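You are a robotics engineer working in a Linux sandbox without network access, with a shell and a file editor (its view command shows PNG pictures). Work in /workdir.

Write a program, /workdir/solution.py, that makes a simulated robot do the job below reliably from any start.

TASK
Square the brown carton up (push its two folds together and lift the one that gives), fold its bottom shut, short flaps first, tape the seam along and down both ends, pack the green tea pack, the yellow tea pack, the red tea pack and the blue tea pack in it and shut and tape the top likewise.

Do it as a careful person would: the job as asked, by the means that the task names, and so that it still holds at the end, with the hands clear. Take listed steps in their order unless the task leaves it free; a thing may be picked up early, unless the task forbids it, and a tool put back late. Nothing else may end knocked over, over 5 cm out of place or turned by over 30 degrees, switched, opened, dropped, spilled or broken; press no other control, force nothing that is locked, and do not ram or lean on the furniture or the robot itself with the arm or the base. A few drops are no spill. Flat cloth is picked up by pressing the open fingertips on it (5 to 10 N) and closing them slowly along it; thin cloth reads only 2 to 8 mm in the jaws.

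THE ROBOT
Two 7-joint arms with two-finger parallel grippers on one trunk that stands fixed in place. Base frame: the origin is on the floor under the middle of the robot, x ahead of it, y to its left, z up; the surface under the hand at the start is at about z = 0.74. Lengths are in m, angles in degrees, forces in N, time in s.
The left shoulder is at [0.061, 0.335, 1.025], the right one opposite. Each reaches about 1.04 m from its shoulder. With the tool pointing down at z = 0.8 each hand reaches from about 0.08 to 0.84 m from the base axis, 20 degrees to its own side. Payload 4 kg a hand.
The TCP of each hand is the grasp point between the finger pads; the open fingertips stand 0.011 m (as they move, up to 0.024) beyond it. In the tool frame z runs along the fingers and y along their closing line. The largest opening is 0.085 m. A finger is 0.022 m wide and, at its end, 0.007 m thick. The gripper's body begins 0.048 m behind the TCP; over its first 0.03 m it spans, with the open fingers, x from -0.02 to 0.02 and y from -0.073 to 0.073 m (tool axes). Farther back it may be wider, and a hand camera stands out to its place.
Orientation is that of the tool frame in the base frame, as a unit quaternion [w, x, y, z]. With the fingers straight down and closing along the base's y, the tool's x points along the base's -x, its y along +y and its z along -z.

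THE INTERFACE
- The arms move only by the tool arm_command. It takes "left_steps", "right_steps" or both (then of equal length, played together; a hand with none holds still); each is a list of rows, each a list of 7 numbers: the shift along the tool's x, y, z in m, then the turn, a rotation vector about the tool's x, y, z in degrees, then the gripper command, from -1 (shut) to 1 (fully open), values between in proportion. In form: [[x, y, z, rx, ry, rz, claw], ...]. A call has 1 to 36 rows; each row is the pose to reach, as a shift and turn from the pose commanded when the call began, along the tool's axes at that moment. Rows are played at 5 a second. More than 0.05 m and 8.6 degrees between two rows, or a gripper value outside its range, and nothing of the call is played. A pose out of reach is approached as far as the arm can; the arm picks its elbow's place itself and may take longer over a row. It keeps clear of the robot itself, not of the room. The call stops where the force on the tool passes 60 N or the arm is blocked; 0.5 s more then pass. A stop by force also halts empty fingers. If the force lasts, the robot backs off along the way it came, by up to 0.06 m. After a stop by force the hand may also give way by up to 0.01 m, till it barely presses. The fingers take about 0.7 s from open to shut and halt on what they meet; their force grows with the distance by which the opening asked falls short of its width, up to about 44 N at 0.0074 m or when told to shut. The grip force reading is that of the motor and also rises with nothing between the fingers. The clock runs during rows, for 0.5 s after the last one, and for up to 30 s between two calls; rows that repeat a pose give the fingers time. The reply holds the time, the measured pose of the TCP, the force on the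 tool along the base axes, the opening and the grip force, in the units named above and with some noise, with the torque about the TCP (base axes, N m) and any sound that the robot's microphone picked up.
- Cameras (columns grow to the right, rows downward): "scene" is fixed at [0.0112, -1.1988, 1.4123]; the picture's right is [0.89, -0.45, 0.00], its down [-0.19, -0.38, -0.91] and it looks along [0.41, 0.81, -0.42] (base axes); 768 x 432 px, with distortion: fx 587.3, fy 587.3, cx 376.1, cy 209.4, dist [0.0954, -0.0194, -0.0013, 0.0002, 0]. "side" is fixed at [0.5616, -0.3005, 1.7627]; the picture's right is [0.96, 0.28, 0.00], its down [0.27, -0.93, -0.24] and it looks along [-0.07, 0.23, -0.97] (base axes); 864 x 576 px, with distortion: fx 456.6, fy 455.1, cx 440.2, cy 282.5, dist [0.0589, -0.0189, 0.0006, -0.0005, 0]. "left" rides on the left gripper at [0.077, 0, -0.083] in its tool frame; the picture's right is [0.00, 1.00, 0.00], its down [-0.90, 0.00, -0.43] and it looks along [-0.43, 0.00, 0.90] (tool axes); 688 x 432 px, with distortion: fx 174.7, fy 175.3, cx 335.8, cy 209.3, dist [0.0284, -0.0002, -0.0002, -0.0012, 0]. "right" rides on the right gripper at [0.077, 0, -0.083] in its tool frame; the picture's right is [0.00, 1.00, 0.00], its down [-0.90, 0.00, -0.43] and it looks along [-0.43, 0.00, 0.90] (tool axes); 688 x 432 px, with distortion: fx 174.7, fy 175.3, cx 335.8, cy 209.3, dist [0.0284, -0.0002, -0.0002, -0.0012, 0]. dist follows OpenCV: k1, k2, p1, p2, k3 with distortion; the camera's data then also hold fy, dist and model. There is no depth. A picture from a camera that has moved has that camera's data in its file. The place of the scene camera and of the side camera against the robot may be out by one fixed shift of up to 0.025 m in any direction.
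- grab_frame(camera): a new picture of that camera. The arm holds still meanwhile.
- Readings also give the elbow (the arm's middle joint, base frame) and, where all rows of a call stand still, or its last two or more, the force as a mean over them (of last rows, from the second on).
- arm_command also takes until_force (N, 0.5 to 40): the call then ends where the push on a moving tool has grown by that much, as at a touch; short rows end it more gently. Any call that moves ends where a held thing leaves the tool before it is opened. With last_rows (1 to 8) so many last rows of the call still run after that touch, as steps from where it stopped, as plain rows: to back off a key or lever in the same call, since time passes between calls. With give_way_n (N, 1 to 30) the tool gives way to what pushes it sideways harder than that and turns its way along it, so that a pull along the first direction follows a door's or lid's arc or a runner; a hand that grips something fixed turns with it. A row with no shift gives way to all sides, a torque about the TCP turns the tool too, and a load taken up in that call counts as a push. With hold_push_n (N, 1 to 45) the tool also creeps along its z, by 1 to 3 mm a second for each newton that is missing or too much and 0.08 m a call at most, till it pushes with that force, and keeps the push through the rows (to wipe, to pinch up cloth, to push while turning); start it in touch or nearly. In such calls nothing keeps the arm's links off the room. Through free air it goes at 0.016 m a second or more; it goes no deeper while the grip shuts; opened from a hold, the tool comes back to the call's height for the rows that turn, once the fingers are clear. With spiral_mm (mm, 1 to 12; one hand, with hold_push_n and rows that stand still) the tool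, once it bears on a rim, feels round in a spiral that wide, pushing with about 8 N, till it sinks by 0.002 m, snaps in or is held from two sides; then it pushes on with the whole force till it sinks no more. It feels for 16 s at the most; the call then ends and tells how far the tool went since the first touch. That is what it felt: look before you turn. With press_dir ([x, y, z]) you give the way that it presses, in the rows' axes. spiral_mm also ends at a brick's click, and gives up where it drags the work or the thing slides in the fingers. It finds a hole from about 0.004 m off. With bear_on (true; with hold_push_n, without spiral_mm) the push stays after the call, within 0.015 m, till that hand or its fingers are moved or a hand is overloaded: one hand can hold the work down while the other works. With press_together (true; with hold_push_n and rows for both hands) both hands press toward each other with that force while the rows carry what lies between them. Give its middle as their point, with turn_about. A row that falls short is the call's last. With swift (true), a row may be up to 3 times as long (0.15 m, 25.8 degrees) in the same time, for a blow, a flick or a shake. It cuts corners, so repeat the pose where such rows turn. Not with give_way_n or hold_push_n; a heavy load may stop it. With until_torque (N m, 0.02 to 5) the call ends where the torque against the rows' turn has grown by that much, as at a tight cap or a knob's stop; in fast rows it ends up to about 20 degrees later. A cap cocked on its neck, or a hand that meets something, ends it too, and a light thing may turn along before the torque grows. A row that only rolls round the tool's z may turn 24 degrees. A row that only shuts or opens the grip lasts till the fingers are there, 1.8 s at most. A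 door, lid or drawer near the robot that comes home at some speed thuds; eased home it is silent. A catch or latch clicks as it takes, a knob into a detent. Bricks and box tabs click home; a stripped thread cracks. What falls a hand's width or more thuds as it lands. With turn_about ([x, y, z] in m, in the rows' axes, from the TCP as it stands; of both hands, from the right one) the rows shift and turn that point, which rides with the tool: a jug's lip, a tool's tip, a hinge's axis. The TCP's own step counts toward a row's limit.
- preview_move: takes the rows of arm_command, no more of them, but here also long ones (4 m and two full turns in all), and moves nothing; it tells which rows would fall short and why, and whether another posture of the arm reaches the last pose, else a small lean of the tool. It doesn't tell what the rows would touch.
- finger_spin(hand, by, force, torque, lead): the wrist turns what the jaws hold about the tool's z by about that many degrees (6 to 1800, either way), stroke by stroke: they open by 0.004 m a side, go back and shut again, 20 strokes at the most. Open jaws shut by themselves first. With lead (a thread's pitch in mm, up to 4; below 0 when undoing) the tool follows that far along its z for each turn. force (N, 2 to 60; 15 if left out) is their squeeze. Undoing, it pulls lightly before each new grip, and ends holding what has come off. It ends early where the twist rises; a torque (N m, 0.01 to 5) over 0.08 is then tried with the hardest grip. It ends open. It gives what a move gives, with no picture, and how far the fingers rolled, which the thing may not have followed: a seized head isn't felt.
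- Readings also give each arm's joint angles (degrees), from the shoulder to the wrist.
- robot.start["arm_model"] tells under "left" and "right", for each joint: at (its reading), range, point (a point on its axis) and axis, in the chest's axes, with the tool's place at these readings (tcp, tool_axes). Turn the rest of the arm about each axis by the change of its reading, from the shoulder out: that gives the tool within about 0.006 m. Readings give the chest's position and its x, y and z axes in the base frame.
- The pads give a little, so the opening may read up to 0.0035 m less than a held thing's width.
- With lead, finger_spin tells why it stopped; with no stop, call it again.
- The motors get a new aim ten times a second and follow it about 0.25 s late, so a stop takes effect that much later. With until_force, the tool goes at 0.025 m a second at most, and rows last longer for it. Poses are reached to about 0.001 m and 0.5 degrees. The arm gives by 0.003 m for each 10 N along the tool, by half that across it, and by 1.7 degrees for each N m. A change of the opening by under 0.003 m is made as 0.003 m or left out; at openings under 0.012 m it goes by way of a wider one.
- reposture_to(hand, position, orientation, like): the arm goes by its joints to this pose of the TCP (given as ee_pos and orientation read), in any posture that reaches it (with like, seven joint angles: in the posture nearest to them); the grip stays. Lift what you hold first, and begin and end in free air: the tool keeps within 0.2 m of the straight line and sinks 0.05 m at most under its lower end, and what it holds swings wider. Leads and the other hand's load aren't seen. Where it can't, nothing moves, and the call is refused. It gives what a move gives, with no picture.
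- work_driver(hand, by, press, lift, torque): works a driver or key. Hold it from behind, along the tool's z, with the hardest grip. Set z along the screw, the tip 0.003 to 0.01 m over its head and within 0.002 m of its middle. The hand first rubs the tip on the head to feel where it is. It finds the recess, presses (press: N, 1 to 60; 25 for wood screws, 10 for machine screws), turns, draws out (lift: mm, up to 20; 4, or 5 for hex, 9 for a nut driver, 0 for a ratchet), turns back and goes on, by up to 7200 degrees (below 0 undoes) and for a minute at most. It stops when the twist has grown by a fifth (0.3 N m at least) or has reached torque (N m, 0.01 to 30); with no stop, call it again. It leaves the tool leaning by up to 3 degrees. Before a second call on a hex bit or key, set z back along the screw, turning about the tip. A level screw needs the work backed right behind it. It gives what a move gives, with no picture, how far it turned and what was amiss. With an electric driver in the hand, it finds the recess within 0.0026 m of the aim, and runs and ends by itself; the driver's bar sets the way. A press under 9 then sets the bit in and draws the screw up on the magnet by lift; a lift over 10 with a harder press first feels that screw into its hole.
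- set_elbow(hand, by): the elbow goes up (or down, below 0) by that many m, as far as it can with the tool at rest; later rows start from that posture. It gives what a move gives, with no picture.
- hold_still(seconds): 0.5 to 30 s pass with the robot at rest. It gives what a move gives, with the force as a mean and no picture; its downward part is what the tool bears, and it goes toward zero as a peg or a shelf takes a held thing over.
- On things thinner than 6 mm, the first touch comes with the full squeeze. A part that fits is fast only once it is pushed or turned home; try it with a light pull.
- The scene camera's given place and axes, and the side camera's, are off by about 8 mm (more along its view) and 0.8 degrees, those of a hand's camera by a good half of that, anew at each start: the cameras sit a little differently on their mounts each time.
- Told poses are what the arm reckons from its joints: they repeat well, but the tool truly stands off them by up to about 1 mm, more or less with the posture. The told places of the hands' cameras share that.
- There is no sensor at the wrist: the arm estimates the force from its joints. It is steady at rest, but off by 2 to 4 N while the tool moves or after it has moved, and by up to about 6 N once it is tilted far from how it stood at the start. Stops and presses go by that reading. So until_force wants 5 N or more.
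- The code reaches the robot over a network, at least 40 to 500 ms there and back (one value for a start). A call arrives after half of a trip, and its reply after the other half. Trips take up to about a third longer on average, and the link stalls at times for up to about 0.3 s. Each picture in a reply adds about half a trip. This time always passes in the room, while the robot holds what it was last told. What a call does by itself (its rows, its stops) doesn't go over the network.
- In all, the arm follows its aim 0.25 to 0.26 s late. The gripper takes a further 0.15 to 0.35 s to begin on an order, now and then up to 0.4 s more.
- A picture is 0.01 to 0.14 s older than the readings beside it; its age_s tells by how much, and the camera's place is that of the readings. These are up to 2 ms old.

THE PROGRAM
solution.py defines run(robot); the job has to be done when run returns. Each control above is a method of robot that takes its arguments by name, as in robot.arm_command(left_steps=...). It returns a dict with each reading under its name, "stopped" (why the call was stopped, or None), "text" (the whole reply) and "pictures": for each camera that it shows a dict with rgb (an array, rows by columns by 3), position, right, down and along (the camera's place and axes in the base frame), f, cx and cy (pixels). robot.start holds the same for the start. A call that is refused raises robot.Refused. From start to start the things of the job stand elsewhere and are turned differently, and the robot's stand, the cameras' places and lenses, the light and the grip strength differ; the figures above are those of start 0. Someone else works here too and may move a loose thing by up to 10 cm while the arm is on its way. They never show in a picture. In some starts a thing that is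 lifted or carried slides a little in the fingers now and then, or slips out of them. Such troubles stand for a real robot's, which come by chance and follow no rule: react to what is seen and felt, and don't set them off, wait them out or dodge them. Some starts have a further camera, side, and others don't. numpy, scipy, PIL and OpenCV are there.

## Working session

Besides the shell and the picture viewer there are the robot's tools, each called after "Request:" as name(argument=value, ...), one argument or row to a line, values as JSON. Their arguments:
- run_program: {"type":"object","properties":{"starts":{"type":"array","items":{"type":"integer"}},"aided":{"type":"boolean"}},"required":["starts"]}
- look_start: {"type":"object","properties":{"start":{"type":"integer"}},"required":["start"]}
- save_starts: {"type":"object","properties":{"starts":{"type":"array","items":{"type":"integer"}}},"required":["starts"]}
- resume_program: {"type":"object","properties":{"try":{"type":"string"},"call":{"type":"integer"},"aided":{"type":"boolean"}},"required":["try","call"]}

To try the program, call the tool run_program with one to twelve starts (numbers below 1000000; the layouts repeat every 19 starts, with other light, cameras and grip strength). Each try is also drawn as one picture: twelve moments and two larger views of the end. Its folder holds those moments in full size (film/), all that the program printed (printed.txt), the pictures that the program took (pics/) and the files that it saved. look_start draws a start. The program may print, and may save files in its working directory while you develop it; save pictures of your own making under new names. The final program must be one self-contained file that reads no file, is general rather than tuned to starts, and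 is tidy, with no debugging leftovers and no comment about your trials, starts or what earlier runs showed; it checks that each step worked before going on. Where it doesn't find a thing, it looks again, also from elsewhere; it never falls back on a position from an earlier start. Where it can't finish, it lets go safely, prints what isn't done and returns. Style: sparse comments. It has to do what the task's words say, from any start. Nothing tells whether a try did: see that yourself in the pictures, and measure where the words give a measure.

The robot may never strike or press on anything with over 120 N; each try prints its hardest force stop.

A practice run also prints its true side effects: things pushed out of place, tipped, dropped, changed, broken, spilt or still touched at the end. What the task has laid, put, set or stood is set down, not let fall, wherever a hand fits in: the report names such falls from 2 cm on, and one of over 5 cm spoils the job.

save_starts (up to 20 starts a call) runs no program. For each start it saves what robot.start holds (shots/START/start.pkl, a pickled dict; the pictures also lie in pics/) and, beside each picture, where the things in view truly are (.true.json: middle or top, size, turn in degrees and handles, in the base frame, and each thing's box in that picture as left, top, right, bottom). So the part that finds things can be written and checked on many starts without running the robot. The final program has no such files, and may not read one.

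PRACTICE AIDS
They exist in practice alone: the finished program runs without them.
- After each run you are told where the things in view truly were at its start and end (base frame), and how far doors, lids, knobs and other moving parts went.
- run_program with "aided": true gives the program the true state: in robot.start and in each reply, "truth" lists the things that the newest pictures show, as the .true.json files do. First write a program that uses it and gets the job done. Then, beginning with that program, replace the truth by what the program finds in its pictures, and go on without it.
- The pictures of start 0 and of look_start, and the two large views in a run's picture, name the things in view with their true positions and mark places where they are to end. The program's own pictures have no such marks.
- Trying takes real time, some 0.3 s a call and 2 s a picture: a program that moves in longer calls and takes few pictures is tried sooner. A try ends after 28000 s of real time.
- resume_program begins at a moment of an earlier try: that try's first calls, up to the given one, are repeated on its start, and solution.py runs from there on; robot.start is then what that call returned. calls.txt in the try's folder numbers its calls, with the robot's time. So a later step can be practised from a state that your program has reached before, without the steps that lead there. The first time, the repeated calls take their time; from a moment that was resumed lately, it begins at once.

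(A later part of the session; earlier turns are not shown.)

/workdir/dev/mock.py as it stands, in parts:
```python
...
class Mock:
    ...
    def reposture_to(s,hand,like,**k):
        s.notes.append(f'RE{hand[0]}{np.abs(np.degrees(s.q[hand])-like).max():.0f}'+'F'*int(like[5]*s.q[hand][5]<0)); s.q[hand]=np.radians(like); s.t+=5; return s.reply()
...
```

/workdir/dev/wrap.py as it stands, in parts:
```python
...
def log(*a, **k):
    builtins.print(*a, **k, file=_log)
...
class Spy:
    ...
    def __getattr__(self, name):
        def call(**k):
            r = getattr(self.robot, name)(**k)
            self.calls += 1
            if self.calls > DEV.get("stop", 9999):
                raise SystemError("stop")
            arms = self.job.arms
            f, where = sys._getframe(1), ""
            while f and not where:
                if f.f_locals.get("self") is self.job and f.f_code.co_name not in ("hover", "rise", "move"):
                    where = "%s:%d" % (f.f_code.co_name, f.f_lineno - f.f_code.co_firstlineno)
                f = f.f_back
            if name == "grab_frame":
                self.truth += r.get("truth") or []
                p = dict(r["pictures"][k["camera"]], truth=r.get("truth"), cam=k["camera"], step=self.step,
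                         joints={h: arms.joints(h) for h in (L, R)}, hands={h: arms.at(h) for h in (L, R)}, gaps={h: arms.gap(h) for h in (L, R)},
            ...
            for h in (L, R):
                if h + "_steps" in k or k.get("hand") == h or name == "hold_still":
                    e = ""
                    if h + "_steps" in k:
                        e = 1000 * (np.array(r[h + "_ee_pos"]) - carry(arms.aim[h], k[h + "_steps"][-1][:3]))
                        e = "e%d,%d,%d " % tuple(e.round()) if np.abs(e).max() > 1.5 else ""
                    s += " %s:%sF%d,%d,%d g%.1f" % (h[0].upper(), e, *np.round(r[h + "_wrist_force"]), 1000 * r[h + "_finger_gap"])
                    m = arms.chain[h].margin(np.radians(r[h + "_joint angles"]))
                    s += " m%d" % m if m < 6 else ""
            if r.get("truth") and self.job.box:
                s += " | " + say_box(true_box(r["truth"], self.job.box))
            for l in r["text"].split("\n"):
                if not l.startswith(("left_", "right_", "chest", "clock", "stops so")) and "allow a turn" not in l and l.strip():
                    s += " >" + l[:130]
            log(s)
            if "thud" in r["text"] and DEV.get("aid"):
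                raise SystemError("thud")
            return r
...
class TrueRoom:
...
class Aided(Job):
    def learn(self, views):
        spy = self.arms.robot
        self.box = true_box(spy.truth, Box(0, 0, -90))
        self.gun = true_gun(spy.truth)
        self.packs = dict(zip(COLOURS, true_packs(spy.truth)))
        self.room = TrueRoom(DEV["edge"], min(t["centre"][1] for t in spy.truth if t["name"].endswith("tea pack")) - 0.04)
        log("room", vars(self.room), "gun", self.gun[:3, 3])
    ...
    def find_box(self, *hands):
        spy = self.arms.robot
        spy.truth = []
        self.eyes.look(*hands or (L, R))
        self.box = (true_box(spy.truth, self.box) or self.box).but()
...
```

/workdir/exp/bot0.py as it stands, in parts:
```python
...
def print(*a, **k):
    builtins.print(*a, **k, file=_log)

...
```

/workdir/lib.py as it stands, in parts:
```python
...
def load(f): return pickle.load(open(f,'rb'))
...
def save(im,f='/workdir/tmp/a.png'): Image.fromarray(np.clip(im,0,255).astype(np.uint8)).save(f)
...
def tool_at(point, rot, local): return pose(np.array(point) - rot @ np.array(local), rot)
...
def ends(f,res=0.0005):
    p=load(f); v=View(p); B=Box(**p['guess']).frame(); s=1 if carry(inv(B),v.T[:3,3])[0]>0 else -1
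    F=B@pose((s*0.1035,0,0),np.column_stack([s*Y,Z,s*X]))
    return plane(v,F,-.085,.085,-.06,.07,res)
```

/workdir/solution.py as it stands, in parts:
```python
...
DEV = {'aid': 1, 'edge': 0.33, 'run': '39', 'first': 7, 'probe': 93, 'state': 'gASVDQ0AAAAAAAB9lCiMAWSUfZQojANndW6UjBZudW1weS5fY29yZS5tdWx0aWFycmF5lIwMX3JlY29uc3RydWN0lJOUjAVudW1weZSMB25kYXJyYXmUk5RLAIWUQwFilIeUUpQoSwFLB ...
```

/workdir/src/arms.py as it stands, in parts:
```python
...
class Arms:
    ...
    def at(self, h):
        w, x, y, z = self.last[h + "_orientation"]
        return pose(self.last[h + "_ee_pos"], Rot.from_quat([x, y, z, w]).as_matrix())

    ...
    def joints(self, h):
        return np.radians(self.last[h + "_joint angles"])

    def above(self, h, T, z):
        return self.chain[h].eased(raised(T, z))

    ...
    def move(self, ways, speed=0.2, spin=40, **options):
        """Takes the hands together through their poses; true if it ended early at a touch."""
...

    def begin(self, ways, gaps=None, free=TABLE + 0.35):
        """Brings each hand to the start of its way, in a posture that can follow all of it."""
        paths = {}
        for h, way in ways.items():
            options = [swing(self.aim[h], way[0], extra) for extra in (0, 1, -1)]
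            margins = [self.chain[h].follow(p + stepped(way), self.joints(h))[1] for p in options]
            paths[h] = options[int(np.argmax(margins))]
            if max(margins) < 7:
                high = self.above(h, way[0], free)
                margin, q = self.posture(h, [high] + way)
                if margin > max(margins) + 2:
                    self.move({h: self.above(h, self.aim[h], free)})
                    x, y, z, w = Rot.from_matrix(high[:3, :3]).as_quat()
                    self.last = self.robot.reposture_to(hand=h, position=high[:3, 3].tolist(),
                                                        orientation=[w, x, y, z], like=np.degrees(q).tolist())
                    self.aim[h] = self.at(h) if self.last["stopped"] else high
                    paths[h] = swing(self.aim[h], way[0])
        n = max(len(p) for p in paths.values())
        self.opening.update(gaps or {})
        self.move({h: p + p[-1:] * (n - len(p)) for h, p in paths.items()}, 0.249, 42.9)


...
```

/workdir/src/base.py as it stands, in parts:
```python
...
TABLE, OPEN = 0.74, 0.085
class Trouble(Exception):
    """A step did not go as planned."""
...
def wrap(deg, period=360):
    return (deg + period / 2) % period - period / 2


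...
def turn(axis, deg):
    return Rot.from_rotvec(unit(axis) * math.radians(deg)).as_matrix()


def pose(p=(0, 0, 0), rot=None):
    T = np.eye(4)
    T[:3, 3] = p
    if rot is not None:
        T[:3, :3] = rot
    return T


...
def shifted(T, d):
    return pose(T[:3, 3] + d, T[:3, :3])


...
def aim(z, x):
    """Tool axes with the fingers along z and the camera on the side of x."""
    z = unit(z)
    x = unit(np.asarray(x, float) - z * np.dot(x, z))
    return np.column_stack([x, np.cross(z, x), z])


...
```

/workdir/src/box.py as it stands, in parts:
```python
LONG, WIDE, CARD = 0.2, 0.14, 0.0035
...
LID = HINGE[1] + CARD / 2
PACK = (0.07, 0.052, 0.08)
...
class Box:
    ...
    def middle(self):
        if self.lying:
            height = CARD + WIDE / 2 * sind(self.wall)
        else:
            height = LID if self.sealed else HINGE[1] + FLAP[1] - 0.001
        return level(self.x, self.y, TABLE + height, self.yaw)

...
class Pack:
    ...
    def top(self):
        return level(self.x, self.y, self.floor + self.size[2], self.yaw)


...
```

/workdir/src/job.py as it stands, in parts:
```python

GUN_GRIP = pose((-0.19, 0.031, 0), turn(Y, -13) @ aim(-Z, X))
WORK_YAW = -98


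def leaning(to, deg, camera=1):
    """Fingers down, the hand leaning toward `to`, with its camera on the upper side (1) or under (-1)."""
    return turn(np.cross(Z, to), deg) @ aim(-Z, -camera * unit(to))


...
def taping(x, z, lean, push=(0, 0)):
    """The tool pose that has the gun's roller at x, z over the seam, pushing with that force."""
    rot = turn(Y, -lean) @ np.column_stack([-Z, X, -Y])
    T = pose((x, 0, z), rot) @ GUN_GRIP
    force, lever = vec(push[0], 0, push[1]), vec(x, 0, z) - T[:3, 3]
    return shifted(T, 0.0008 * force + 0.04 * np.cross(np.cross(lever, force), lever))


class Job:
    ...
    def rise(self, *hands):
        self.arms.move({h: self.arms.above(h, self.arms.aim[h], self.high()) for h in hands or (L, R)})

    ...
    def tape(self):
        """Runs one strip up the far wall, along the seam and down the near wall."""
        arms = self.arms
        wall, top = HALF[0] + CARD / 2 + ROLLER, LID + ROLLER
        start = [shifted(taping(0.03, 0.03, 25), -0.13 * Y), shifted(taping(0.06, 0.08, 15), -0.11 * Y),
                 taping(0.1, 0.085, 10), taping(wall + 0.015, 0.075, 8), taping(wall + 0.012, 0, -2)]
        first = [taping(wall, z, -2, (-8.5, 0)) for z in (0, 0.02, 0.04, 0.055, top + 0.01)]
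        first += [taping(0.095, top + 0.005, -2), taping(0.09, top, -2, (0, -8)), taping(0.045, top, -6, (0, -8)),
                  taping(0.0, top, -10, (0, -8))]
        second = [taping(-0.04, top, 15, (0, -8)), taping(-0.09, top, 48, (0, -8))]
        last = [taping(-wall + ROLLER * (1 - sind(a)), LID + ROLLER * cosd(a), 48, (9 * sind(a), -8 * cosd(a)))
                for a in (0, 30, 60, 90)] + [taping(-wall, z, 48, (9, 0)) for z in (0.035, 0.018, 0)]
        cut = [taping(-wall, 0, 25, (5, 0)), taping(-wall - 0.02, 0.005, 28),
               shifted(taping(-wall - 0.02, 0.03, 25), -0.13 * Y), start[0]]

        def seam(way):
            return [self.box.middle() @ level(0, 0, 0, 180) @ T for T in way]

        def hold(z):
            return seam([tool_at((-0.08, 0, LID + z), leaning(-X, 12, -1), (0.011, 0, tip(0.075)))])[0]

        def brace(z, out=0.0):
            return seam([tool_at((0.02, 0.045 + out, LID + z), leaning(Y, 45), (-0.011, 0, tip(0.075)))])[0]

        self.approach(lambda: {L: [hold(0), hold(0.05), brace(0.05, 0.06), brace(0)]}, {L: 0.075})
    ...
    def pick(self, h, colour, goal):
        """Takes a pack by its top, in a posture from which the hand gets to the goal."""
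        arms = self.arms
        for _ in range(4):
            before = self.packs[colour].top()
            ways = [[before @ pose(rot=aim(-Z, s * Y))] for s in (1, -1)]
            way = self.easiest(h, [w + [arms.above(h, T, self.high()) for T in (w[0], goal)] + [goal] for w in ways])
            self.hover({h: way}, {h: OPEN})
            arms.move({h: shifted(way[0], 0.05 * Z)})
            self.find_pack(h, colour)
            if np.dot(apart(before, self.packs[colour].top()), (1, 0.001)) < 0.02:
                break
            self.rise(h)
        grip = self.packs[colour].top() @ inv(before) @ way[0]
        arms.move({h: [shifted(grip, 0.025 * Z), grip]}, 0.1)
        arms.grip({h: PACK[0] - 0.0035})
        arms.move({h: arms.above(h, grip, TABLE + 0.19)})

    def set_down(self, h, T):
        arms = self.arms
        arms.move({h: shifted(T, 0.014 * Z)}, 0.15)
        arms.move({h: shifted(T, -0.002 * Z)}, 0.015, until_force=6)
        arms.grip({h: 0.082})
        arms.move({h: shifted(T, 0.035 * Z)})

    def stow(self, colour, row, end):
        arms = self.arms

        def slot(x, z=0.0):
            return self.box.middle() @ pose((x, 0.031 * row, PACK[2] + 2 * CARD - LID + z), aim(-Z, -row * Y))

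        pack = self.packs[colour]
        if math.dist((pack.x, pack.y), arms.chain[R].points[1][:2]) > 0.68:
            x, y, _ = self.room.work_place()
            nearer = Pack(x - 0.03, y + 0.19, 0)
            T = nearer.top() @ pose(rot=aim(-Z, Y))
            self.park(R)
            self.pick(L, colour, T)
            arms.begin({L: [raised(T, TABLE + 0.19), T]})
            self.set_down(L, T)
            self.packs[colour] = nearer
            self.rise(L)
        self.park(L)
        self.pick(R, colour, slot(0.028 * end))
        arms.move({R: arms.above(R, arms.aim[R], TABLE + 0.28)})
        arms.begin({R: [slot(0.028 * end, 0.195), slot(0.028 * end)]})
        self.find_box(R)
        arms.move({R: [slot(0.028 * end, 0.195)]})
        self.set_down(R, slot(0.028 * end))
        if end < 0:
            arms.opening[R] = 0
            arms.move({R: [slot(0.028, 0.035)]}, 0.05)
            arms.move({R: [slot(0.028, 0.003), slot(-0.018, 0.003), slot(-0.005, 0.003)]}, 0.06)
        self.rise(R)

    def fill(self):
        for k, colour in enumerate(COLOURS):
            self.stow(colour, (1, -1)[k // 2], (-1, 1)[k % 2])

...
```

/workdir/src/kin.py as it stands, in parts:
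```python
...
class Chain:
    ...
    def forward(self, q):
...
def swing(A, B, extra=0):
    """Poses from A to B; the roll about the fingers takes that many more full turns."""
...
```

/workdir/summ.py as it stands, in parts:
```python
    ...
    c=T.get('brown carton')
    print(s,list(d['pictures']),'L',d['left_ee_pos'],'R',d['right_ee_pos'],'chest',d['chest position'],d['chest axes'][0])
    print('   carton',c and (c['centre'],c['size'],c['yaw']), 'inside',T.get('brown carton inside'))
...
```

```bash
cd /workdir && cat lg py mont.py dev/mock.py dev/tapesearch.py dev/probe.py; ls runs | tail -8
```

```text
#!/bin/bash
# ./lg [run] [from-pattern] [to-pattern]
cd /workdir; if [ -n "$1" ] && [ "$1" != . ]; then d=$(ls -d runs/$(printf %03d $1)_*); else d=$(ls -d runs/* | sort -V | tail -1); fi; ln -sfn /workdir/$d last; echo $d
sed -n "/${2:-.}/,/${3:-zzzz}/p" $d/log.txt | cut -c1-${W:-190}
#!/bin/bash
cd /workdir; PYTHONPATH=$PYTHONPATH:/workdir exec python3 "$@"
import sys,pickle,glob,os
from PIL import Image, ImageDraw
# usage: mont.py out cols scale [crop=l,t,r,b] files...
out,cols,scale=sys.argv[1],int(sys.argv[2]),float(sys.argv[3])
crop=None; ims=[]
for f in sys.argv[4:]:
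    if f.startswith('crop='):
        crop=tuple(map(int,f[5:].split(','))) if f[5:] else None; continue
    im=Image.fromarray(pickle.load(open(f,'rb'))['rgb']) if f.endswith('.pkl') else Image.open(f).convert('RGB')
    if crop: im=im.crop(crop)
    im=im.resize((int(im.width*scale),int(im.height*scale)),Image.LANCZOS)
    ImageDraw.Draw(im).text((3,3),os.path.basename(f),fill=(255,255,0))
    ims.append(im)
w=max(i.width for i in ims);h=max(i.height for i in ims)
M=Image.new('RGB',(w*min(cols,len(ims)),h*((len(ims)+cols-1)//cols)))
for i,im in enumerate(ims): M.paste(im,(i%cols*w,i//cols*h))
M.save(out)
"""Kinematic dry run of the job."""
import sys
from lib import *
for _f in ['arms','box','job']:
    exec(compile(open(f'/workdir/src/{_f}.py').read(),_f,'exec'))
class Mock:
    def __init__(s):
        s.q=dict(Q0); s.t=0; s.reset(); s.start=dict(_d0); s.start.update(s.reply())
    def reset(s): s.m={L:99,R:99}; s.c=s.g=s.leaf=9; s.notes=[]; s.st={L:0,R:0}
    def reply(s,text=''):
        r={'stopped':None,'text':text,'clock':s.t}
        for h in (L,R):
            T=CH[h].forward(s.q[h])[0]; x,y,z,w=Rot.from_matrix(T[:3,:3]).as_quat()
            r.update({h+'_ee_pos':T[:3,3],h+'_orientation':[w,x,y,z],h+'_joint angles':np.degrees(s.q[h]),h+'_wrist_force':[0,0,0],h+'_finger_gap':0.02})
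        return r
    def arm_command(s,**k):
        hs=[h for h in (L,R) if h+'_steps' in k]; base={h:s.job.arms.aim[h] for h in hs}
        for i in range(len(k[hs[0]+'_steps'])):
            for h in hs:
                r=k[h+'_steps'][i]; T=base[h]@pose(r[:3],Rot.from_rotvec(np.radians(r[3:6])).as_matrix())
                s.q[h],miss=CH[h].solve(T,s.q[h],12); s.m[h]=min(s.m[h],CH[h].margin(s.q[h]) if miss<1e-3 else -1000*miss); s.st[h]=max(s.st[h],stretch(h,T))
            s.c=min(s.c,gapof(balls(L,s.q[L])[6:],balls(R,s.q[R])[6:])); s.t+=0.2
            if s.job.arms.opening[R]==0:
                G=put(CH[R].forward(s.q[R])[0]@inv(GUN_GRIP),GUN); s.g=min(s.g,gapof(G,balls(L,s.q[L])))
                s.leaf=min(s.leaf,((s.job.room.edge+0.41-G[:,0])*cosd(26)+(G[:,2]-.74)*sind(26)-G[:,3]+9*(G[:,1]<s.job.room.packs-0.46)).min())
            for h in hs:
                G=balls(h,s.q[h]); s.leaf=min(s.leaf,((s.job.room.edge+0.41-G[:,0])*cosd(26)+(G[:,2]-.74)*sind(26)-G[:,3]).min())
        s.t+=0.8
        return s.reply()
    def hold_still(s,seconds): s.t+=seconds; return s.reply()
    def reposture_to(s,hand,like,**k):
        s.notes.append(f'RE{hand[0]}{np.abs(np.degrees(s.q[hand])-like).max():.0f}'+'F'*int(like[5]*s.q[hand][5]<0)); s.q[hand]=np.radians(like); s.t+=5; return s.reply()
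_d0=load('/workdir/shots/0/start.pkl')
def apart_most(a,b): return 0
class Eyes:
    def __init__(s,*a): pass
    def look(s,*h): return []
class Room:
    def __init__(s,edge,packs): s.edge,s.packs=edge,packs
    def flat_place(s): return dict(x=max(0.41,s.edge+0.14),y=s.packs-0.22,yaw=-93)
    def work_place(s): return vec(max(0.43,s.edge+0.12),s.packs-0.25,TABLE)
    def tape_place(s):
        x,y=max(s.edge+0.13,0.39),min(s.packs-0.15,-0.2)
        return x,y,bearing((x-0.057,y+0.335))+np.interp(math.hypot(x-.057,y+.335),(.33,.52),(9,-10))-180
_begin=Arms.begin
def begin(self,ways,*a,**k):
    if os.environ.get('V'):
        for h,w in ways.items():
            if len(w)>1:
                m,q=self.posture(h,w[1:]); qs=track(h,w[1:2]+stepped(w[1:]),q)
                j='-' if qs is None else np.unravel_index(np.argmin(np.minimum(CH[h].high-np.array(qs),np.array(qs)-CH[h].low)),(len(qs),7))
                self.robot.notes.append('%s[%d j%s@%s %d %d]'%(h[0],max(m,-99),qs and j[1]+1,qs and '%d/%d'%(j[0],len(qs)),max(-99,self.posture(h,w)[0]),max(-99,self.posture(h,w+[raised(w[-1],w[0][2,3])])[0])))
    return _begin(self,ways,*a,**k)
Arms.begin=begin
def dry(edge,packs,gun):
    m=Mock(); j=m.job=Job(m); j.room=Room(edge,packs); j.box=Box(edge+0.17,packs-0.24,-80); j.gun=level(*gun[:2],0.769,gun[2])@pose((0.141,-0.049,0))
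    j.learn=j.find_box=j.find_gun=lambda *a,**k:None
    print('layout',edge,packs,gun)
    for f in j.steps():
        m.reset(); f()
        print('  %-9s t %3d margin %3d %3d stretch %.2f %.2f clear %.3f'%(f.__name__,m.t,m.m[L],m.m[R],m.st[L],m.st[R],m.c),'gun %.3f leaf %.3f'%(m.g,m.leaf),*m.notes)
LAY={16:(0.21,0.03,(0.45,-0.52,7)),9:(0.37,0.04,(0.66,-0.5,3)),14:(0.3,-0.12,(0.53,-0.66,15)),1:(0.37,-0.05,(0.68,-0.58,-5))}
if __name__=='__main__':
    for k in sys.argv[1:]: dry(*LAY[int(k)])
from lib import *
exec(open('/workdir/src/arms.py').read())
import sys
from multiprocessing import Pool
def way(beta,far,near,rf,rn,gx=-0.183):
    G=pose((gx,0.031,0.004),turn(Y,-beta)@aim(-Z,X))
    def t(x,z,lean,tw=0,rho=0):
        T=pose((x,0,z),turn(X,rho)@turn(Y,-lean)@np.column_stack([-Z,X,-Y]))@G
        return pose(T[:3,3],turn(Y,-tw)@T[:3,:3])
    return [t(.11,0,far,-7,rf),t(.11,.07,far,-7,rf),t(.09,.063,0),t(.02,.063,-10),t(-.04,.063,15),t(-.118,.063,near,0,rn),t(-.11,.045,near,6,rn),t(-.11,0,near,6,rn)]
def margin(w):
    ch=CH[R]; path=w[:1]+stepped(w)
    d=[stretch(R,T) for T in path]
    if max(d)>.73 or min(d)<.25: return -1000*max(max(d)-.73,.25-min(d))-10
    best=-9
    for q in ch.postures(w[0],Q0[R])[::2]+ch.postures(w[0],Q0[R])[1::4]:
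        if ch.margin(q)>best: best=max(best,ch.follow(path,q)[1])
    return best
def job(a):
    cfg,D=a; out=[]
    w=way(*cfg)
    for dy in range(-16,25,4):
        out.append((min(margin([level(0.057+D*cosd(12),-.335+D*sind(12),.74+h,12+dy)@T for T in w]) for h in (.1215,.052)),dy))
    m,dy=max(out); return '%4d@%3d'%(m,dy)
if __name__=='__main__':
    Ds=(.3,.34,.38,.42,.46)
    print(' '*26,Ds)
    with Pool(2) as p:
        for cfg in eval(sys.argv[1]): print('%-26s'%(cfg,),*p.map(job,[(cfg,D) for D in Ds]),flush=True)

def probe(job):
    arms = job.arms
    arms.aim = {h: arms.at(h) for h in (L, R)}
    arms.opening = {L: 0.075, R: 0}
    job.box = job.box.but(x=0.461, y=-0.201, yaw=-162.6)
    S = job.box.middle() @ level(0, 0, 0, 180)
    wall = HALF[0] + CARD / 2 + ROLLER
    for lean in (-2, -12, -22):
        for f in (6, 10, 14):
            log("--", lean, f)
            arms.move({R: [S @ taping(wall + 0.005, 0, lean), S @ taping(wall, 0, lean, (-f, 0)), S @ taping(wall, 0.025, lean, (-f, 0))]}, 0.04)
            if "rip" in arms.heard: break
        job.eyes.look(R)
        if "rip" in arms.heard: break
033_start16
034_start18
035_start18
036_start18
037_start18
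038_start18
039_start18
040_start18
```

```bash
cd /workdir && python3 - <<'E'
import re
s=open('src/job.py').read()
s=s.replace("GUN_GRIP = pose((-0.19, 0.031, 0), turn(Y, -13) @ aim(-Z, X))","GUN_GRIP = pose((-0.183, 0.031, 0.004), turn(Y, -30) @ aim(-Z, X))")
s=s.replace("""    return shifted(T, 0.0008 * force + 0.04 * np.cross(np.cross(lever, force), lever))
""","""    return pose(T[:3, 3] + 0.001 * force, turn(Y, 4.2 * np.cross(lever, force)[1]) @ T[:3, :3])
""")
a=s.index("        start = [shifted(taping(0.03"); b=s.index("        def seam(way)")
s=s[:a]+'''        start = [shifted(taping(0.03, 0.03, 25), -0.13 * Y), shifted(taping(0.06, 0.08, 15), -0.11 * Y),
                 taping(0.1, 0.085, 10), taping(wall + 0.015, 0.075, 5), taping(wall + 0.012, 0.002, -6)]
        first = [taping(wall, z, -6, (-9, 0)) for z in (0.002, 0.025, 0.046)]
        first += [taping(wall + 0.002, 0.048, -6), taping(wall, top + 0.004, -4), taping(0.099, top + 0.003, -2)]
        first += [taping(x, top, lean, (0, -8)) for x, lean in ((0.098, -2), (0.045, -6), (0, -10))]
        second = [taping(-0.04, top, 15, (0, -8)), taping(-0.08, top, 40, (0, -8)), taping(-0.098, top, 44, (0, -8)),
                  taping(-0.101, top, 46)]
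        last = [taping(-wall - 0.004, top, 46), taping(-wall - 0.003, 0.047, 46)]
        last += [taping(-wall, z, 46, (9, 0)) for z in (0.046, 0.025, 0)]
        cut = [taping(-wall, 0, 25, (5, 0)), taping(-wall - 0.02, 0.005, 28),
               shifted(taping(-wall - 0.02, 0.03, 25), -0.13 * Y), start[0]]

'''+s[b:]
s=s.replace("tool_at((-0.08, 0, LID + z), leaning(-X, 12, -1)","tool_at((-0.07, 0, LID + z), leaning(-X, 12, -1)")
open('src/job.py','w').write(s)
E
./mk aid=1 edge=0.33 run=39 first=7 last=7 fine=0.05
```

```text
resume runs/039_start18 call 79
```

Request:
resume_program(
  try="039_start18",
  call=79,
  aided=true,
)

```text
start 18: the program ran to its end; ended at 243 s after 48 calls; force stops 0; side effects: none; picture: runs/041_start18/film.png
truly, at the start (base frame, m): brown carton middle [0.495, -0.165, 0.742], turned -99.0 degrees; tea pack middle [0.347, 0.006, 0.78], turned -178.0 degrees; brown carton inside top [0.451, -0.158, 0.813], turned -99.0 degrees; tea pack middle [0.53, 0.144, 0.78], turned -96.0 degrees; tea pack middle [0.633, 0.176, 0.78], turned -82.0 degrees; tea pack middle [0.605, 0.039, 0.78], turned 132.0 degrees; brown carton left bottom flap middle [0.418, -0.123, 0.748], turned to 0.0 degrees (shut 90.0, open 0.0); brown carton front bottom flap middle [0.409, -0.152, 0.742], turned to 0.0 degrees (shut 90.0, open 0.0); brown carton left wall middle [0.499, -0.135, 0.748], turned to 2.0 degrees (shut 90.0, open 0.0); brown carton back bottom flap middle [0.388, -0.29, 0.751], turned to 0.0 degrees (shut 90.0, open 0.0); brown carton back wall middle [0.473, -0.303, 0.751], turned to 178.0 degrees (shut 90.0, open 0.0); brown carton left top flap middle [0.581, -0.148, 0.748], turned to 0.0 degrees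 (shut 90.0, open 0.0); brown carton front top flap middle [0.58, -0.179, 0.742], turned to 0.0 degrees (shut 90.0, open 0.0); brown carton back top flap middle [0.558, -0.317, 0.751], turned to 0.0 degrees (shut 90.0, open 0.0)
truly, at the end (base frame, m): brown carton middle [0.442, -0.132, 0.861], turned -163.0 degrees; tea pack middle [0.347, 0.006, 0.78], turned -178.0 degrees; brown carton inside top [0.463, -0.201, 0.906], turned -163.0 degrees; tea pack middle [0.53, 0.144, 0.78], turned -96.0 degrees; tea pack middle [0.633, 0.176, 0.78], turned -82.0 degrees; tea pack middle [0.605, 0.039, 0.78], turned 132.0 degrees; brown carton left bottom flap middle [0.526, -0.181, 0.908], turned to 90.0 degrees (shut 90.0, open 0.0); brown carton right bottom flap middle [0.4, -0.22, 0.908], turned to 90.0 degrees (shut 90.0, open 0.0); brown carton right wall middle [0.366, -0.231, 0.861], turned to 89.9 degrees (shut 90.0, open 0.0); brown carton left wall middle [0.56, -0.171, 0.861], turned to 89.9 degrees (shut 90.0, open 0.0); brown carton front bottom flap middle [0.452, -0.166, 0.912], turned to 90.3 degrees (shut 90.0, open 0.0); brown carton back bottom flap middle [0.474, -0.235, 0.912], turned to 90.3 degrees (shut 90.0, open 0.0); brown carton back wall middle [0.484, -0.269, 0.861], turned to 90.1 degrees (shut 90.0, open 0.0); brown carton right top flap middle [0.366, -0.231, 0.779], turned to -0.0 degrees (shut 90.0, open 0.0); brown carton left top flap middle [0.56, -0.171, 0.779], turned to -0.0 degrees (shut 90.0, open 0.0); brown carton front top flap middle [0.442, -0.132, 0.775], turned to 0.3 degrees (shut 90.0, open 0.0)
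truly, parts that move: brown carton left bottom flap turns from 90 (shut) to 0 (open) degrees: 0 at the start, 0 to 90 on the way, 90 at the end; brown carton front bottom flap turns from 90 (shut) to 0 (open) degrees: 0 at the start, -0.4 to 90.4 on the way, 90.3 at the end; brown carton left wall turns from 90 (shut) to 0 (open) degrees: 2 at the start, 2 to 135 on the way, 89.9 at the end; brown carton back bottom flap turns from 90 (shut) to 0 (open) degrees: 0 at the start, 0 to 90.3 on the way, 90.3 at the end; brown carton back wall turns from 90 (shut) to 0 (open) degrees: 178 at the start, 45 to 178 on the way, 90.1 at the end; brown carton left top flap turns from 90 (shut) to 0 (open) degrees: 0 at the start, 0 to 0 on the way, -0 at the end; brown carton front top flap turns from 90 (shut) to 0 (open) degrees: 0 at the start, -0.8 to 2.2 on the way, 0.3 at the end; brown carton back top flap turns from 90 (shut) to 0 (open) degrees: 0 at the start, -0.5 to 3.2 on the way, 1.1 at the end
```

```bash
cd /workdir && ./lg
```

```text
runs/041_start18
== 7 tape cpu 1
80 [155] approach:4 L:F-1,-2,0 g74.8 | 0.460 -0.200 y-162.8 w89.7 f[85 86 35 40]
83 [157] tape:26 L:F-2,-2,-1 g74.8 | 0.460 -0.200 y-162.8 w89.7 f[85 86 35 40]
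84 [159] tape:27 L:e1,-1,14 F1,-2,18 g78.8 | 0.460 -0.201 y-163.0 w89.9 f[90 90 90 90]
85 [163] take_gun:5 R:F1,-1,-2 g60.5 | 0.460 -0.201 y-162.9 w89.9 f[90 90 90 90]
86 [168] take_gun:5 reposture_to R:F2,0,-2 g60.5 | 0.460 -0.201 y-162.9 w89.9 f[90 90 90 90]
87 [168] take_gun:5 R:F0,-1,0 g60.5 | 0.460 -0.201 y-162.9 w89.9 f[90 90 90 90]
88 [170] take_gun:6 R:F2,-1,0 g60.5 | 0.460 -0.201 y-162.9 w89.9 f[90 90 90 90]
90 [172] take_gun:11 R:F1,0,-1 g60.5 | 0.460 -0.201 y-162.9 w89.9 f[90 90 90 90]
91 [174] take_gun:12 R:F1,0,0 g22.1 | 0.460 -0.201 y-162.9 w89.9 f[90 90 90 90]
92 [178] take_gun:13 R:F-2,0,-8 g22.1 | 0.460 -0.201 y-162.9 w89.9 f[90 90 90 90]
93 [181] tape:29 R:F-1,1,-7 g22.1 | 0.460 -0.201 y-162.9 w89.9 f[90 90 90 90]
94 [182] tape:30 R:e4,1,2 F8,5,-8 g24.4 | 0.459 -0.202 y-162.9 w89.9 f[90 90 90 90] >heard: rip
95 [184] tape:30 R:e4,0,1 F6,3,-10 g24.8 | 0.458 -0.202 y-163.0 w89.9 f[90 90 90 90] >heard: rip
96 [185] tape:30 R:e3,0,0 F5,3,-9 g24.8 | 0.458 -0.202 y-163.0 w89.9 f[90 90 90 90] off 2mm 1d >heard: rip
97 [186] tape:30 R:F-2,2,-8 g22.1 | 0.460 -0.201 y-163.1 w89.9 f[90 90 90 90]
98 [187] tape:30 R:F-2,1,-9 g22.1 | 0.460 -0.201 y-163.1 w89.9 f[90 90 90 90]
99 [188] tape:30 R:F-1,-1,-7 g22.1 | 0.460 -0.201 y-163.1 w89.9 f[90 90 90 90]
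100 [190] tape:30 R:e-1,1,11 F0,-1,12 g22.1 | 0.460 -0.201 y-162.9 w89.9 f[90 90 90 90] >heard: rip
101 [191] tape:30 R:e0,2,11 F2,1,13 g22.1 | 0.460 -0.201 y-162.9 w89.9 f[90 90 90 90] >heard: rip
102 [193] tape:30 R:e0,1,10 F1,2,14 g22.5 | 0.460 -0.201 y-162.9 w89.9 f[90 90 90 90] >heard: rip
103 [195] tape:31 L:e1,0,-9 F0,0,-1 g74.3 | 0.460 -0.200 y-163.1 w89.9 f[90 90 90 90] >stopped in row 4 (left hand): the held thing left the tool; the commanded pose is now the measured one
104 [196] tape:31 L:F-1,-1,-1 g74.3 R:e0,1,10 F0,1,13 g22.5 | 0.460 -0.200 y-162.9 w89.9 f[90 90 90 90]
105 [200] tape:32 L:F-1,-3,0 g74.3 | 0.460 -0.200 y-162.9 w89.9 f[90 90 90 90]
106 [203] tape:33 R:e2,1,9 F2,1,17 g22.1 | 0.460 -0.201 y-162.9 w89.9 f[90 90 90 90] >heard: rip
107 [206] tape:33 R:e1,0,3 F-1,-1,2 g24.4 | 0.460 -0.202 y-163.0 w89.9 f[90 90 90 90] >heard: rip, rip
108 [207] tape:33 R:e1,0,2 F-1,0,1 g24.4 | 0.460 -0.202 y-162.9 w89.9 f[90 90 90 90] >heard: rip
109 [208] tape:33 R:F-2,1,-4 g22.1 | 0.460 -0.202 y-163.0 w89.9 f[90 90 90 90]
110 [210] tape:34 L:F0,-4,0 g74.3 | 0.460 -0.202 y-163.0 w89.9 f[90 90 90 90]
111 [211] tape:35 L:e0,-1,11 F-1,-2,16 g76.0 | 0.461 -0.203 y-162.9 w89.9 f[90 90 90 90]
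112 [212] tape:36 R:F-2,1,-8 g22.1 | 0.461 -0.203 y-162.9 w89.9 f[90 90 90 90]
113 [214] tape:36 R:F-2,0,-7 g22.1 | 0.461 -0.203 y-162.9 w89.9 f[90 90 90 90]
114 [215] tape:36 R:e-4,1,-1 F-10,-2,-6 g23.9 | 0.464 -0.202 y-162.7 w89.9 f[90 90 90 90] >heard: rip
115 [216] tape:36 R:e-4,1,-1 F-8,-2,-7 g23.9 | 0.464 -0.202 y-162.9 w89.9 f[90 90 90 90] >heard: rip
116 [218] tape:36 R:e-4,1,-1 F-7,-3,-7 g24.4 | 0.464 -0.202 y-162.9 w89.9 f[90 90 90 90] >heard: rip
117 [224] tape:37 R:F-2,0,-8 g22.1 | 0.464 -0.202 y-162.9 w89.9 f[90 90 90 90] >heard: snap
118 [226] tape:39 L:e0,1,-44 F2,-3,-1 g74.3 | 0.463 -0.201 y-162.8 w89.9 f[90 90 90 90] >stopped in row 3 (left hand): the held thing left the tool; the commanded pose is now the measured on
119 [227] tape:39 L:F1,-3,0 g74.3 R:F-1,0,-8 g22.1 | 0.463 -0.201 y-162.8 w89.9 f[90 90 90 90]
120 [231] lay_gun:3 R:F1,-1,-3 g22.1 | 0.463 -0.201 y-162.8 w89.9 f[90 90 90 90]
121 [233] lay_gun:4 R:e0,0,5 F1,0,-3 g22.1 | 0.463 -0.201 y-162.8 w89.9 f[90 90 90 90] >stopped in row 1 (right hand): the force on the tool changed by as much as was asked; the commanded po
122 [234] lay_gun:5 R:F1,-1,-1 g59.6 | 0.463 -0.201 y-162.8 w89.9 f[90 90 90 90]
123 [236] lay_gun:6 R:F1,-1,-1 g59.6 | 0.463 -0.201 y-162.8 w89.9 f[90 90 90 90]
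124 [237] lay_gun:7 R:F1,0,0 g59.6 | 0.463 -0.201 y-162.8 w89.9 f[90 90 90 90]
125 [243] inspect:2 L:F0,-2,0 g85.3 R:F1,0,-1 g85.3 | 0.463 -0.201 y-162.8 w89.9 f[90 90 90 90]
```

```bash
cd /workdir && ./py -c "
from lib import *
a=[ends(f'last/v{n}.pkl') for n in (126,127)]
b=[cv2.resize(load(f'last/v{n}.pkl')['rgb'],(340,213)) for n in (126,127)]
save(np.vstack([np.hstack([x[:,:340] for x in a]),np.hstack(b)]))"
```

```text
(no output)
```

View /workdir/tmp/a.png

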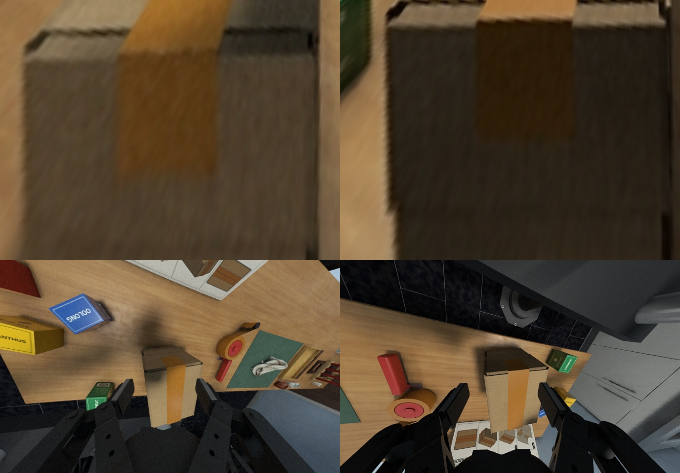

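```bash
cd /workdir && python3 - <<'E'
s=open('src/job.py').read()
s=s.replace("first += [taping(x, top, lean, (0, -8)) for","first += [taping(x, top, lean, (0, -5)) for").replace("taping(-0.04, top, 15, (0, -8))","taping(-0.04, top, 15, (0, -5))")
s=s.replace("ways = [[before @ pose(rot=aim(-Z, s * Y))] for s in (1, -1)]","ways = [[before @ pose(-DEPTH * Z, aim(-Z, s * Y))] for s in (1, -1)]")
s=s.replace("T = nearer.top() @ pose(rot=aim(-Z, Y))","T = nearer.top() @ pose(-DEPTH * Z, aim(-Z, Y))")
s=s.replace("WORK_YAW = -98\n","WORK_YAW, DEPTH = -98, 0.005\n")
s=s.replace("arms.move({h: shifted(T, 0.035 * Z)})","arms.move({h: T @ pose(-0.04 * Z)}, 0.08)")
s=s.replace("""        def slot(x, z=0.0):
            return self.box.middle() @ pose((x, 0.031 * row, PACK[2] + 2 * CARD - LID + z), aim(-Z, -row * Y))
""","""        def slot(z=0.0):
            spot = 0.037 * end, 0.031 * row, PACK[2] + 0.0045 - DEPTH + 2 * CARD - LID + z
            return self.box.middle() @ pose(spot, turn(Y, -9 * end) @ aim(-Z, -row * Y))
""")
a=s.index("        self.pick(R, colour, slot(0.028"); b=s.index("    def fill(self)")
s=s[:a]+'''        self.pick(R, colour, slot())
        arms.move({R: arms.above(R, arms.aim[R], TABLE + 0.28)})
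        arms.begin({R: [slot(0.195), slot()]})
        self.find_box(R)
        arms.move({R: slot(0.195)})
        self.set_down(R, slot())
        self.rise(R)

'''+s[b:]
open('src/job.py','w').write(s)
s=open('src/arms.py').read()
a=s.index("                    x, y, z, w = Rot.from_matrix(high"); b=s.index("                    paths[h] = swing(self.aim[h], way[0])\n        n =")
s=s[:a]+"                    self.reposture(h, high, q)\n"+s[b:]
s=s.replace("    def begin(self, ways",'''    def reposture(self, h, T, q, splits=2):
        """Goes by the joints; where that is refused, by way of a posture half way there."""
        x, y, z, w = Rot.from_matrix(T[:3, :3]).as_quat()
        try:
            self.last = self.robot.reposture_to(hand=h, position=T[:3, 3].tolist(), orientation=[w, x, y, z],
                                                like=np.degrees(q).tolist())
            self.aim[h] = self.at(h) if self.last["stopped"] else T
        except self.robot.Refused:
            if not splits:
                raise Trouble(f"the {h} arm found no way to its next posture") from None
            half = (self.joints(h) + q) / 2
            while self.chain[h].forward(half)[0][2, 3] < TABLE + 0.4 and half[1] > -0.5:
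                half[1] -= 0.1
            self.reposture(h, self.chain[h].forward(half)[0], half, splits - 1)
            self.reposture(h, T, q, splits - 1)

    def begin(self, ways''')
open('src/arms.py','w').write(s)
s=open('dev/wrap.py').read()
s=s.replace("""            r = getattr(self.robot, name)(**k)
""","""            try:
                r = getattr(self.robot, name)(**k)
            except self.Refused as e:
                log("REFUSED", name, str(e)[:200], np.round(k.get("like", 0)), [np.degrees(self.job.arms.joints(h)).round() for h in (L, R)])
                raise
""")
s=s.replace("""                    s += " m%d" % m if m < 6 else ""
""","""                    s += " m%d" % m if m < 6 else ""
                    s += " %s->%s" % (np.degrees(arms.joints(h)).astype(int), np.array(r[h + "_joint angles"]).astype(int)) if name == "reposture_to" else ""
""")
open('dev/wrap.py','w').write(s)
E
./mk aid=1 edge=0.33 run=39 first=11; tail -3 runs/039_start18/calls.txt | cut -c1-200; tail -5 runs/039_start18/log.txt
```

```text
resume runs/039_start18 call 140
248 538.4 s arm_command
249 539.5 s arm_command
250 542.3 s arm_command
           ~~~~~~~~~~~~^^
Refused: it found no way there; nothing moved
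```

Request:
resume_program(
  try="039_start18",
  call=140,
  aided=true,
)

```text
start 18: the program ran to its end; ended at 346 s after 18 calls; force stops 1, the hardest at 82 N; side effects: tea pack green is still touched; picture: runs/042_start18/film.png
truly, at the start (base frame, m): brown carton middle [0.495, -0.165, 0.742], turned -99.0 degrees; tea pack middle [0.347, 0.006, 0.78], turned -178.0 degrees; brown carton inside top [0.451, -0.158, 0.813], turned -99.0 degrees; tea pack middle [0.53, 0.144, 0.78], turned -96.0 degrees; tea pack middle [0.633, 0.176, 0.78], turned -82.0 degrees; tea pack middle [0.605, 0.039, 0.78], turned 132.0 degrees; brown carton left bottom flap middle [0.418, -0.123, 0.748], turned to 0.0 degrees (shut 90.0, open 0.0); brown carton front bottom flap middle [0.409, -0.152, 0.742], turned to 0.0 degrees (shut 90.0, open 0.0); brown carton left wall middle [0.499, -0.135, 0.748], turned to 2.0 degrees (shut 90.0, open 0.0); brown carton back bottom flap middle [0.388, -0.29, 0.751], turned to 0.0 degrees (shut 90.0, open 0.0); brown carton back wall middle [0.473, -0.303, 0.751], turned to 178.0 degrees (shut 90.0, open 0.0); brown carton left top flap middle [0.581, -0.148, 0.748], turned to 0.0 degrees (shut 90.0, open 0.0); brown carton front top flap middle [0.58, -0.179, 0.742], turned to 0.0 degrees (shut 90.0, open 0.0); brown carton back top flap middle [0.558, -0.317, 0.751], turned to 0.0 degrees (shut 90.0, open 0.0)
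truly, at the end (base frame, m): brown carton middle [0.411, -0.289, 0.885], turned -96.0 degrees; tea pack middle [0.45, -0.245, 0.927], turned 85.0 degrees; tea pack middle [0.53, 0.144, 0.78], turned -96.0 degrees; tea pack middle [0.633, 0.176, 0.78], turned -82.0 degrees; tea pack middle [0.605, 0.039, 0.78], turned 132.0 degrees; brown carton front bottom flap middle [0.461, -0.294, 0.85], turned to 90.3 degrees (shut 90.0, open 0.0); brown carton left bottom flap middle [0.464, -0.227, 0.813], turned to 89.9 degrees (shut 90.0, open 0.0); brown carton left wall middle [0.421, -0.187, 0.813], turned to 90.2 degrees (shut 90.0, open 0.0); brown carton front top flap middle [0.325, -0.28, 0.885], turned to 0.1 degrees (shut 90.0, open 0.0); brown carton back bottom flap middle [0.461, -0.293, 0.777], turned to 90.3 degrees (shut 90.0, open 0.0); brown carton right bottom flap middle [0.45, -0.359, 0.814], turned to 89.9 degrees (shut 90.0, open 0.0); brown carton left top flap middle [0.339, -0.179, 0.813], turned to 0.0 degrees (shut 90.0, open 0.0); brown carton right wall middle [0.4, -0.39, 0.813], turned to 90.2 degrees (shut 90.0, open 0.0); brown carton back wall middle [0.411, -0.288, 0.742], turned to 89.9 degrees (shut 90.0, open 0.0); brown carton right top flap middle [0.318, -0.381, 0.814], turned to -0.0 degrees (shut 90.0, open 0.0); brown carton back top flap middle [0.325, -0.279, 0.742], turned to 1.0 degrees (shut 90.0, open 0.0)
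truly, parts that move: brown carton left bottom flap turns from 90 (shut) to 0 (open) degrees: 0 at the start, 0 to 90 on the way, 89.9 at the end; brown carton front bottom flap turns from 90 (shut) to 0 (open) degrees: 0 at the start, 0 to 90.4 on the way, 90.3 at the end; brown carton left wall turns from 90 (shut) to 0 (open) degrees: 2 at the start, 2 to 90.2 on the way, 90.2 at the end; brown carton back bottom flap turns from 90 (shut) to 0 (open) degrees: 0 at the start, 0 to 90.4 on the way, 90.3 at the end; brown carton back wall turns from 90 (shut) to 0 (open) degrees: 178 at the start, 89.9 to 178 on the way, 89.9 at the end; brown carton left top flap turns from 90 (shut) to 0 (open) degrees: 0 at the start, 0 to 0 on the way, 0 at the end; brown carton front top flap turns from 90 (shut) to 0 (open) degrees: 0 at the start, -1.1 to 0.8 on the way, 0.1 at the end; brown carton back top flap turns from 90 (shut) to 0 (open) degrees: 0 at the start, 0 to 1.6 on the way, 1 at the end
```

```bash
cd /workdir && W=170 ./lg . "== 11" "== 12" | sed 's/ f\[.*0\]//'; ./lg . "== 13" | grep -v "^[0-9]* .* tape:" | sed 's/| [^]]*]//' | head -30
```

```text
runs/042_start18
== 11 fill cpu 1
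141 [302] park:2 L:e-276,40,-69 F2,-4,0 g58.8 m0 | 0.410 -0.279 y-95.4 w90.0 off 21mm 90d
142 [310] park:2 reposture_to L:F0,-2,0 g58.8 [ 35   6 -22 145  32 -34  16]->[  46   32  100   91  148  -94 -126] | 0.410 -0.279 y-95.4 w90.0 off 21mm 90d
143 [311] park:2 L:F0,-1,-1 g58.8 | 0.410 -0.279 y-95.4 w90.0 off 21mm 90d
144 [313] pick:7 R:e-283,27,-118 F0,0,-4 g60.1 | 0.410 -0.279 y-95.4 w90.0 off 21mm 90d
145 [328] pick:7 reposture_to R:F1,1,-1 g60.1 [-144   79  -66  125    0   76  150]->[  71   19   31   77   -9   86 -127] | 0.410 -0.279 y-95.4 w90.0 off 21mm 9
146 [329] pick:7 R:F0,0,0 g85.3 | 0.410 -0.279 y-95.4 w90.0 off 21mm 90d
147 [330] pick:8 R:F1,0,-1 g85.3 | 0.410 -0.279 y-95.4 w90.0 off 21mm 90d
149 [332] pick:14 R:F1,0,-2 g85.3 | 0.410 -0.279 y-95.4 w90.0 off 21mm 90d
150 [334] pick:15 R:F1,0,-1 g68.9 | 0.410 -0.279 y-95.4 w90.0 off 21mm 90d
151 [336] pick:16 R:F1,0,-1 g68.9 | 0.410 -0.279 y-95.4 w90.0 off 21mm 90d
152 [337] stow:20 R:F0,2,-3 g68.9 | 0.410 -0.279 y-95.4 w90.0 off 21mm 90d
153 [338] stow:21 R:F1,0,-1 g68.9 | 0.410 -0.279 y-95.4 w90.0 off 21mm 90d
154 [341] stow:21 reposture_to R:F0,2,-2 g68.9 [  71   18   31   77   -9   85 -128]->[  54   31   85   83  -39   96 -160] | 0.410 -0.279 y-95.4 w90.0 off 21mm
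155 [343] stow:21 R:F0,1,-2 g68.9 | 0.410 -0.279 y-95.4 w90.0 off 21mm 90d
157 [344] stow:23 R:F2,0,0 g68.9 | 0.410 -0.279 y-95.4 w90.0 off 21mm 90d
158 [346] set_down:2 R:e7,0,86 F-1,2,5 g77.9 | 0.411 -0.289 y-95.8 w89.8 off 21mm 90d >stopped in row 7 (right hand): the force on the tool passed its limit a
ution.py", line 828, in stow
    self.set_down(R, slot())
    ~~~~~~~~~~~~~^^^^^^^^^^^
  File "solution.py", line 799, in set_down
    arms.move({h: shifted(T, 0.014 * Z)}, 0.15)
    ~~~~~~~~~^^^^^^^^^^^^^^^^^^^^^^^^^^^^^^^^^^
  File "solution.py", line 295, in move
    raise Trouble(why or "a pose was out of reach")
<run_path>.Trouble: stopped in row 7 (right hand): the force on the tool passed its limit at 82 N (the readings are from after the stop); the commanded pose is now the me

runs/042_start18
```

```bash
cd /workdir; grep -n -A1 "^==" runs/039_start18/log.txt | cut -c1-90 | grep -v "^--"; sed -n '75,82p;136,152p' runs/039_start18/calls.txt | tr '\n' ';'; echo; grep -A1 "^==" runs/040_start18/log.txt | cut -c1-90; tail -n 12 runs/039_start18/log.txt | cut -c1-100 | head -3
```

```text
1:== 2 open_up cpu 1
2-25 [32] approach:4 L:F0,0,0 g74.3 R:F1,2,-2 g74.3 | 0.472 -0.253 y-95.0 w2.0 f[0 0 0 0]
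8:== 3 square_up cpu 1
9-33 [46] approach:4 L:F-1,-2,-1 g74.3 R:F0,0,-2 g50.4 | 0.468 -0.284 y-95.1 w11.4 f[0 0 0
19:== 4 roll cpu 1
20-45 [81] approach:4 L:F1,-2,0 g60.5 R:F-2,1,-2 g60.5 | 0.464 -0.322 y-94.9 w90.2 f[0 0 0
27:== 5 fold cpu 2
28-54 [99] approach:4 L:F1,-3,1 g0.0 R:F0,0,-1 g85.3 | 0.450 -0.285 y-97.3 w89.2 f[0 -0 0 
42:== 6 to_tape cpu 2
43-70 [130] approach:4 L:F0,-4,2 g27.9 | 0.441 -0.285 y-97.2 w89.4 f[86 87 36 45]
51:== 7 tape cpu 3
52-80 [154] approach:4 L:F-1,-2,0 g74.8 | 0.461 -0.200 y-162.6 w89.7 f[85 86 35 40]
80:== 8 to_roll cpu 5
81-113 [238] approach:4 L:F0,-3,0 g60.1 R:F0,1,0 g60.1 | 0.461 -0.202 y-162.8 w89.8 f[90 9
87:== 9 roll cpu 6
88-121 [250] approach:4 R:F0,0,-2 g60.1 | 0.450 -0.284 y-97.8 w89.8 f[90 90 90 90]
97:== 10 roll cpu 7
98-132 [281] approach:4 L:F0,-4,1 g60.1 R:F1,-1,-2 g60.1 | 0.449 -0.285 y-97.1 w90.2 f[0 -
105:== 11 fill cpu 8
106-141 [298] park:2 L:F1,-4,1 g60.1 | 0.450 -0.284 y-98.0 w90.2 f[0 -0 1 0]
188:== 12 fold cpu 13
189-232 [493] approach:4 L:F0,-1,-1 g82.7 | 0.455 -0.257 y-96.4 w90.2 f[-2 -1 1 0]
205:== 13 to_tape cpu 14
206-250 [542] approach:4 L:F1,-4,1 g27.9 | 0.451 -0.257 y-96.8 w90.2 f[86 86 37 42]
75 141.3 s arm_command;76 142.8 s arm_command;77 147.3 s arm_command;78 148.7 s arm_command;79 151.0 s arm_command;80 154.4 s arm_command;81 154.5 s grab_frame;82 154.7 s grab_frame;136 285.0 s arm_command;137 292.0 s arm_command;138 293.2 s arm_command;139 294.1 s arm_command;140 295.8 s arm_command;141 297.9 s arm_command;142 302.7 s reposture_to;143 304.2 s arm_command;144 306.2 s arm_command;145 316.0 s reposture_to;146 317.2 s arm_command;147 318.5 s arm_command;148 318.6 s grab_frame;149 320.1 s arm_command;150 321.6 s arm_command;151 323.0 s arm_command;152 324.2 s arm_command;
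250 [542] approach:4 L:F1,-4,1 g27.9 | 0.451 -0.257 y-96.8 w90.2 f[86 86 37 42]
                                orientation=[w, x, y, z], like=np.degrees(q).tolist())
                                        ^^^^^^^^^^^^^^^^^^^^^^^^^^^^^^^^^^^^^^^^^^^^^^^^^^^^^^
```

```bash
cd /workdir && ./py - <<'E'
from lib import *
E={16:.21,3:.31,9:.37,14:.30,1:.37,18:.33}
tab={round(load(f'shots/{k}/start.pkl')['left_ee_pos'][0],4):v for k,v in E.items()}
s=open('dev/wrap.py').read()
s=s.replace('TrueRoom(DEV["edge"],','TrueRoom(min(%r.items(), key=lambda e: abs(e[0] - spy.start["left_ee_pos"][0]))[1],'%tab)
open('dev/wrap.py','w').write(s); print(tab)
E
./mk aid=1
```

```text
{0.4861: 0.21, 0.4888: 0.31, 0.5425: 0.37, 0.5413: 0.3, 0.4335: 0.37, 0.4867: 0.33}
```

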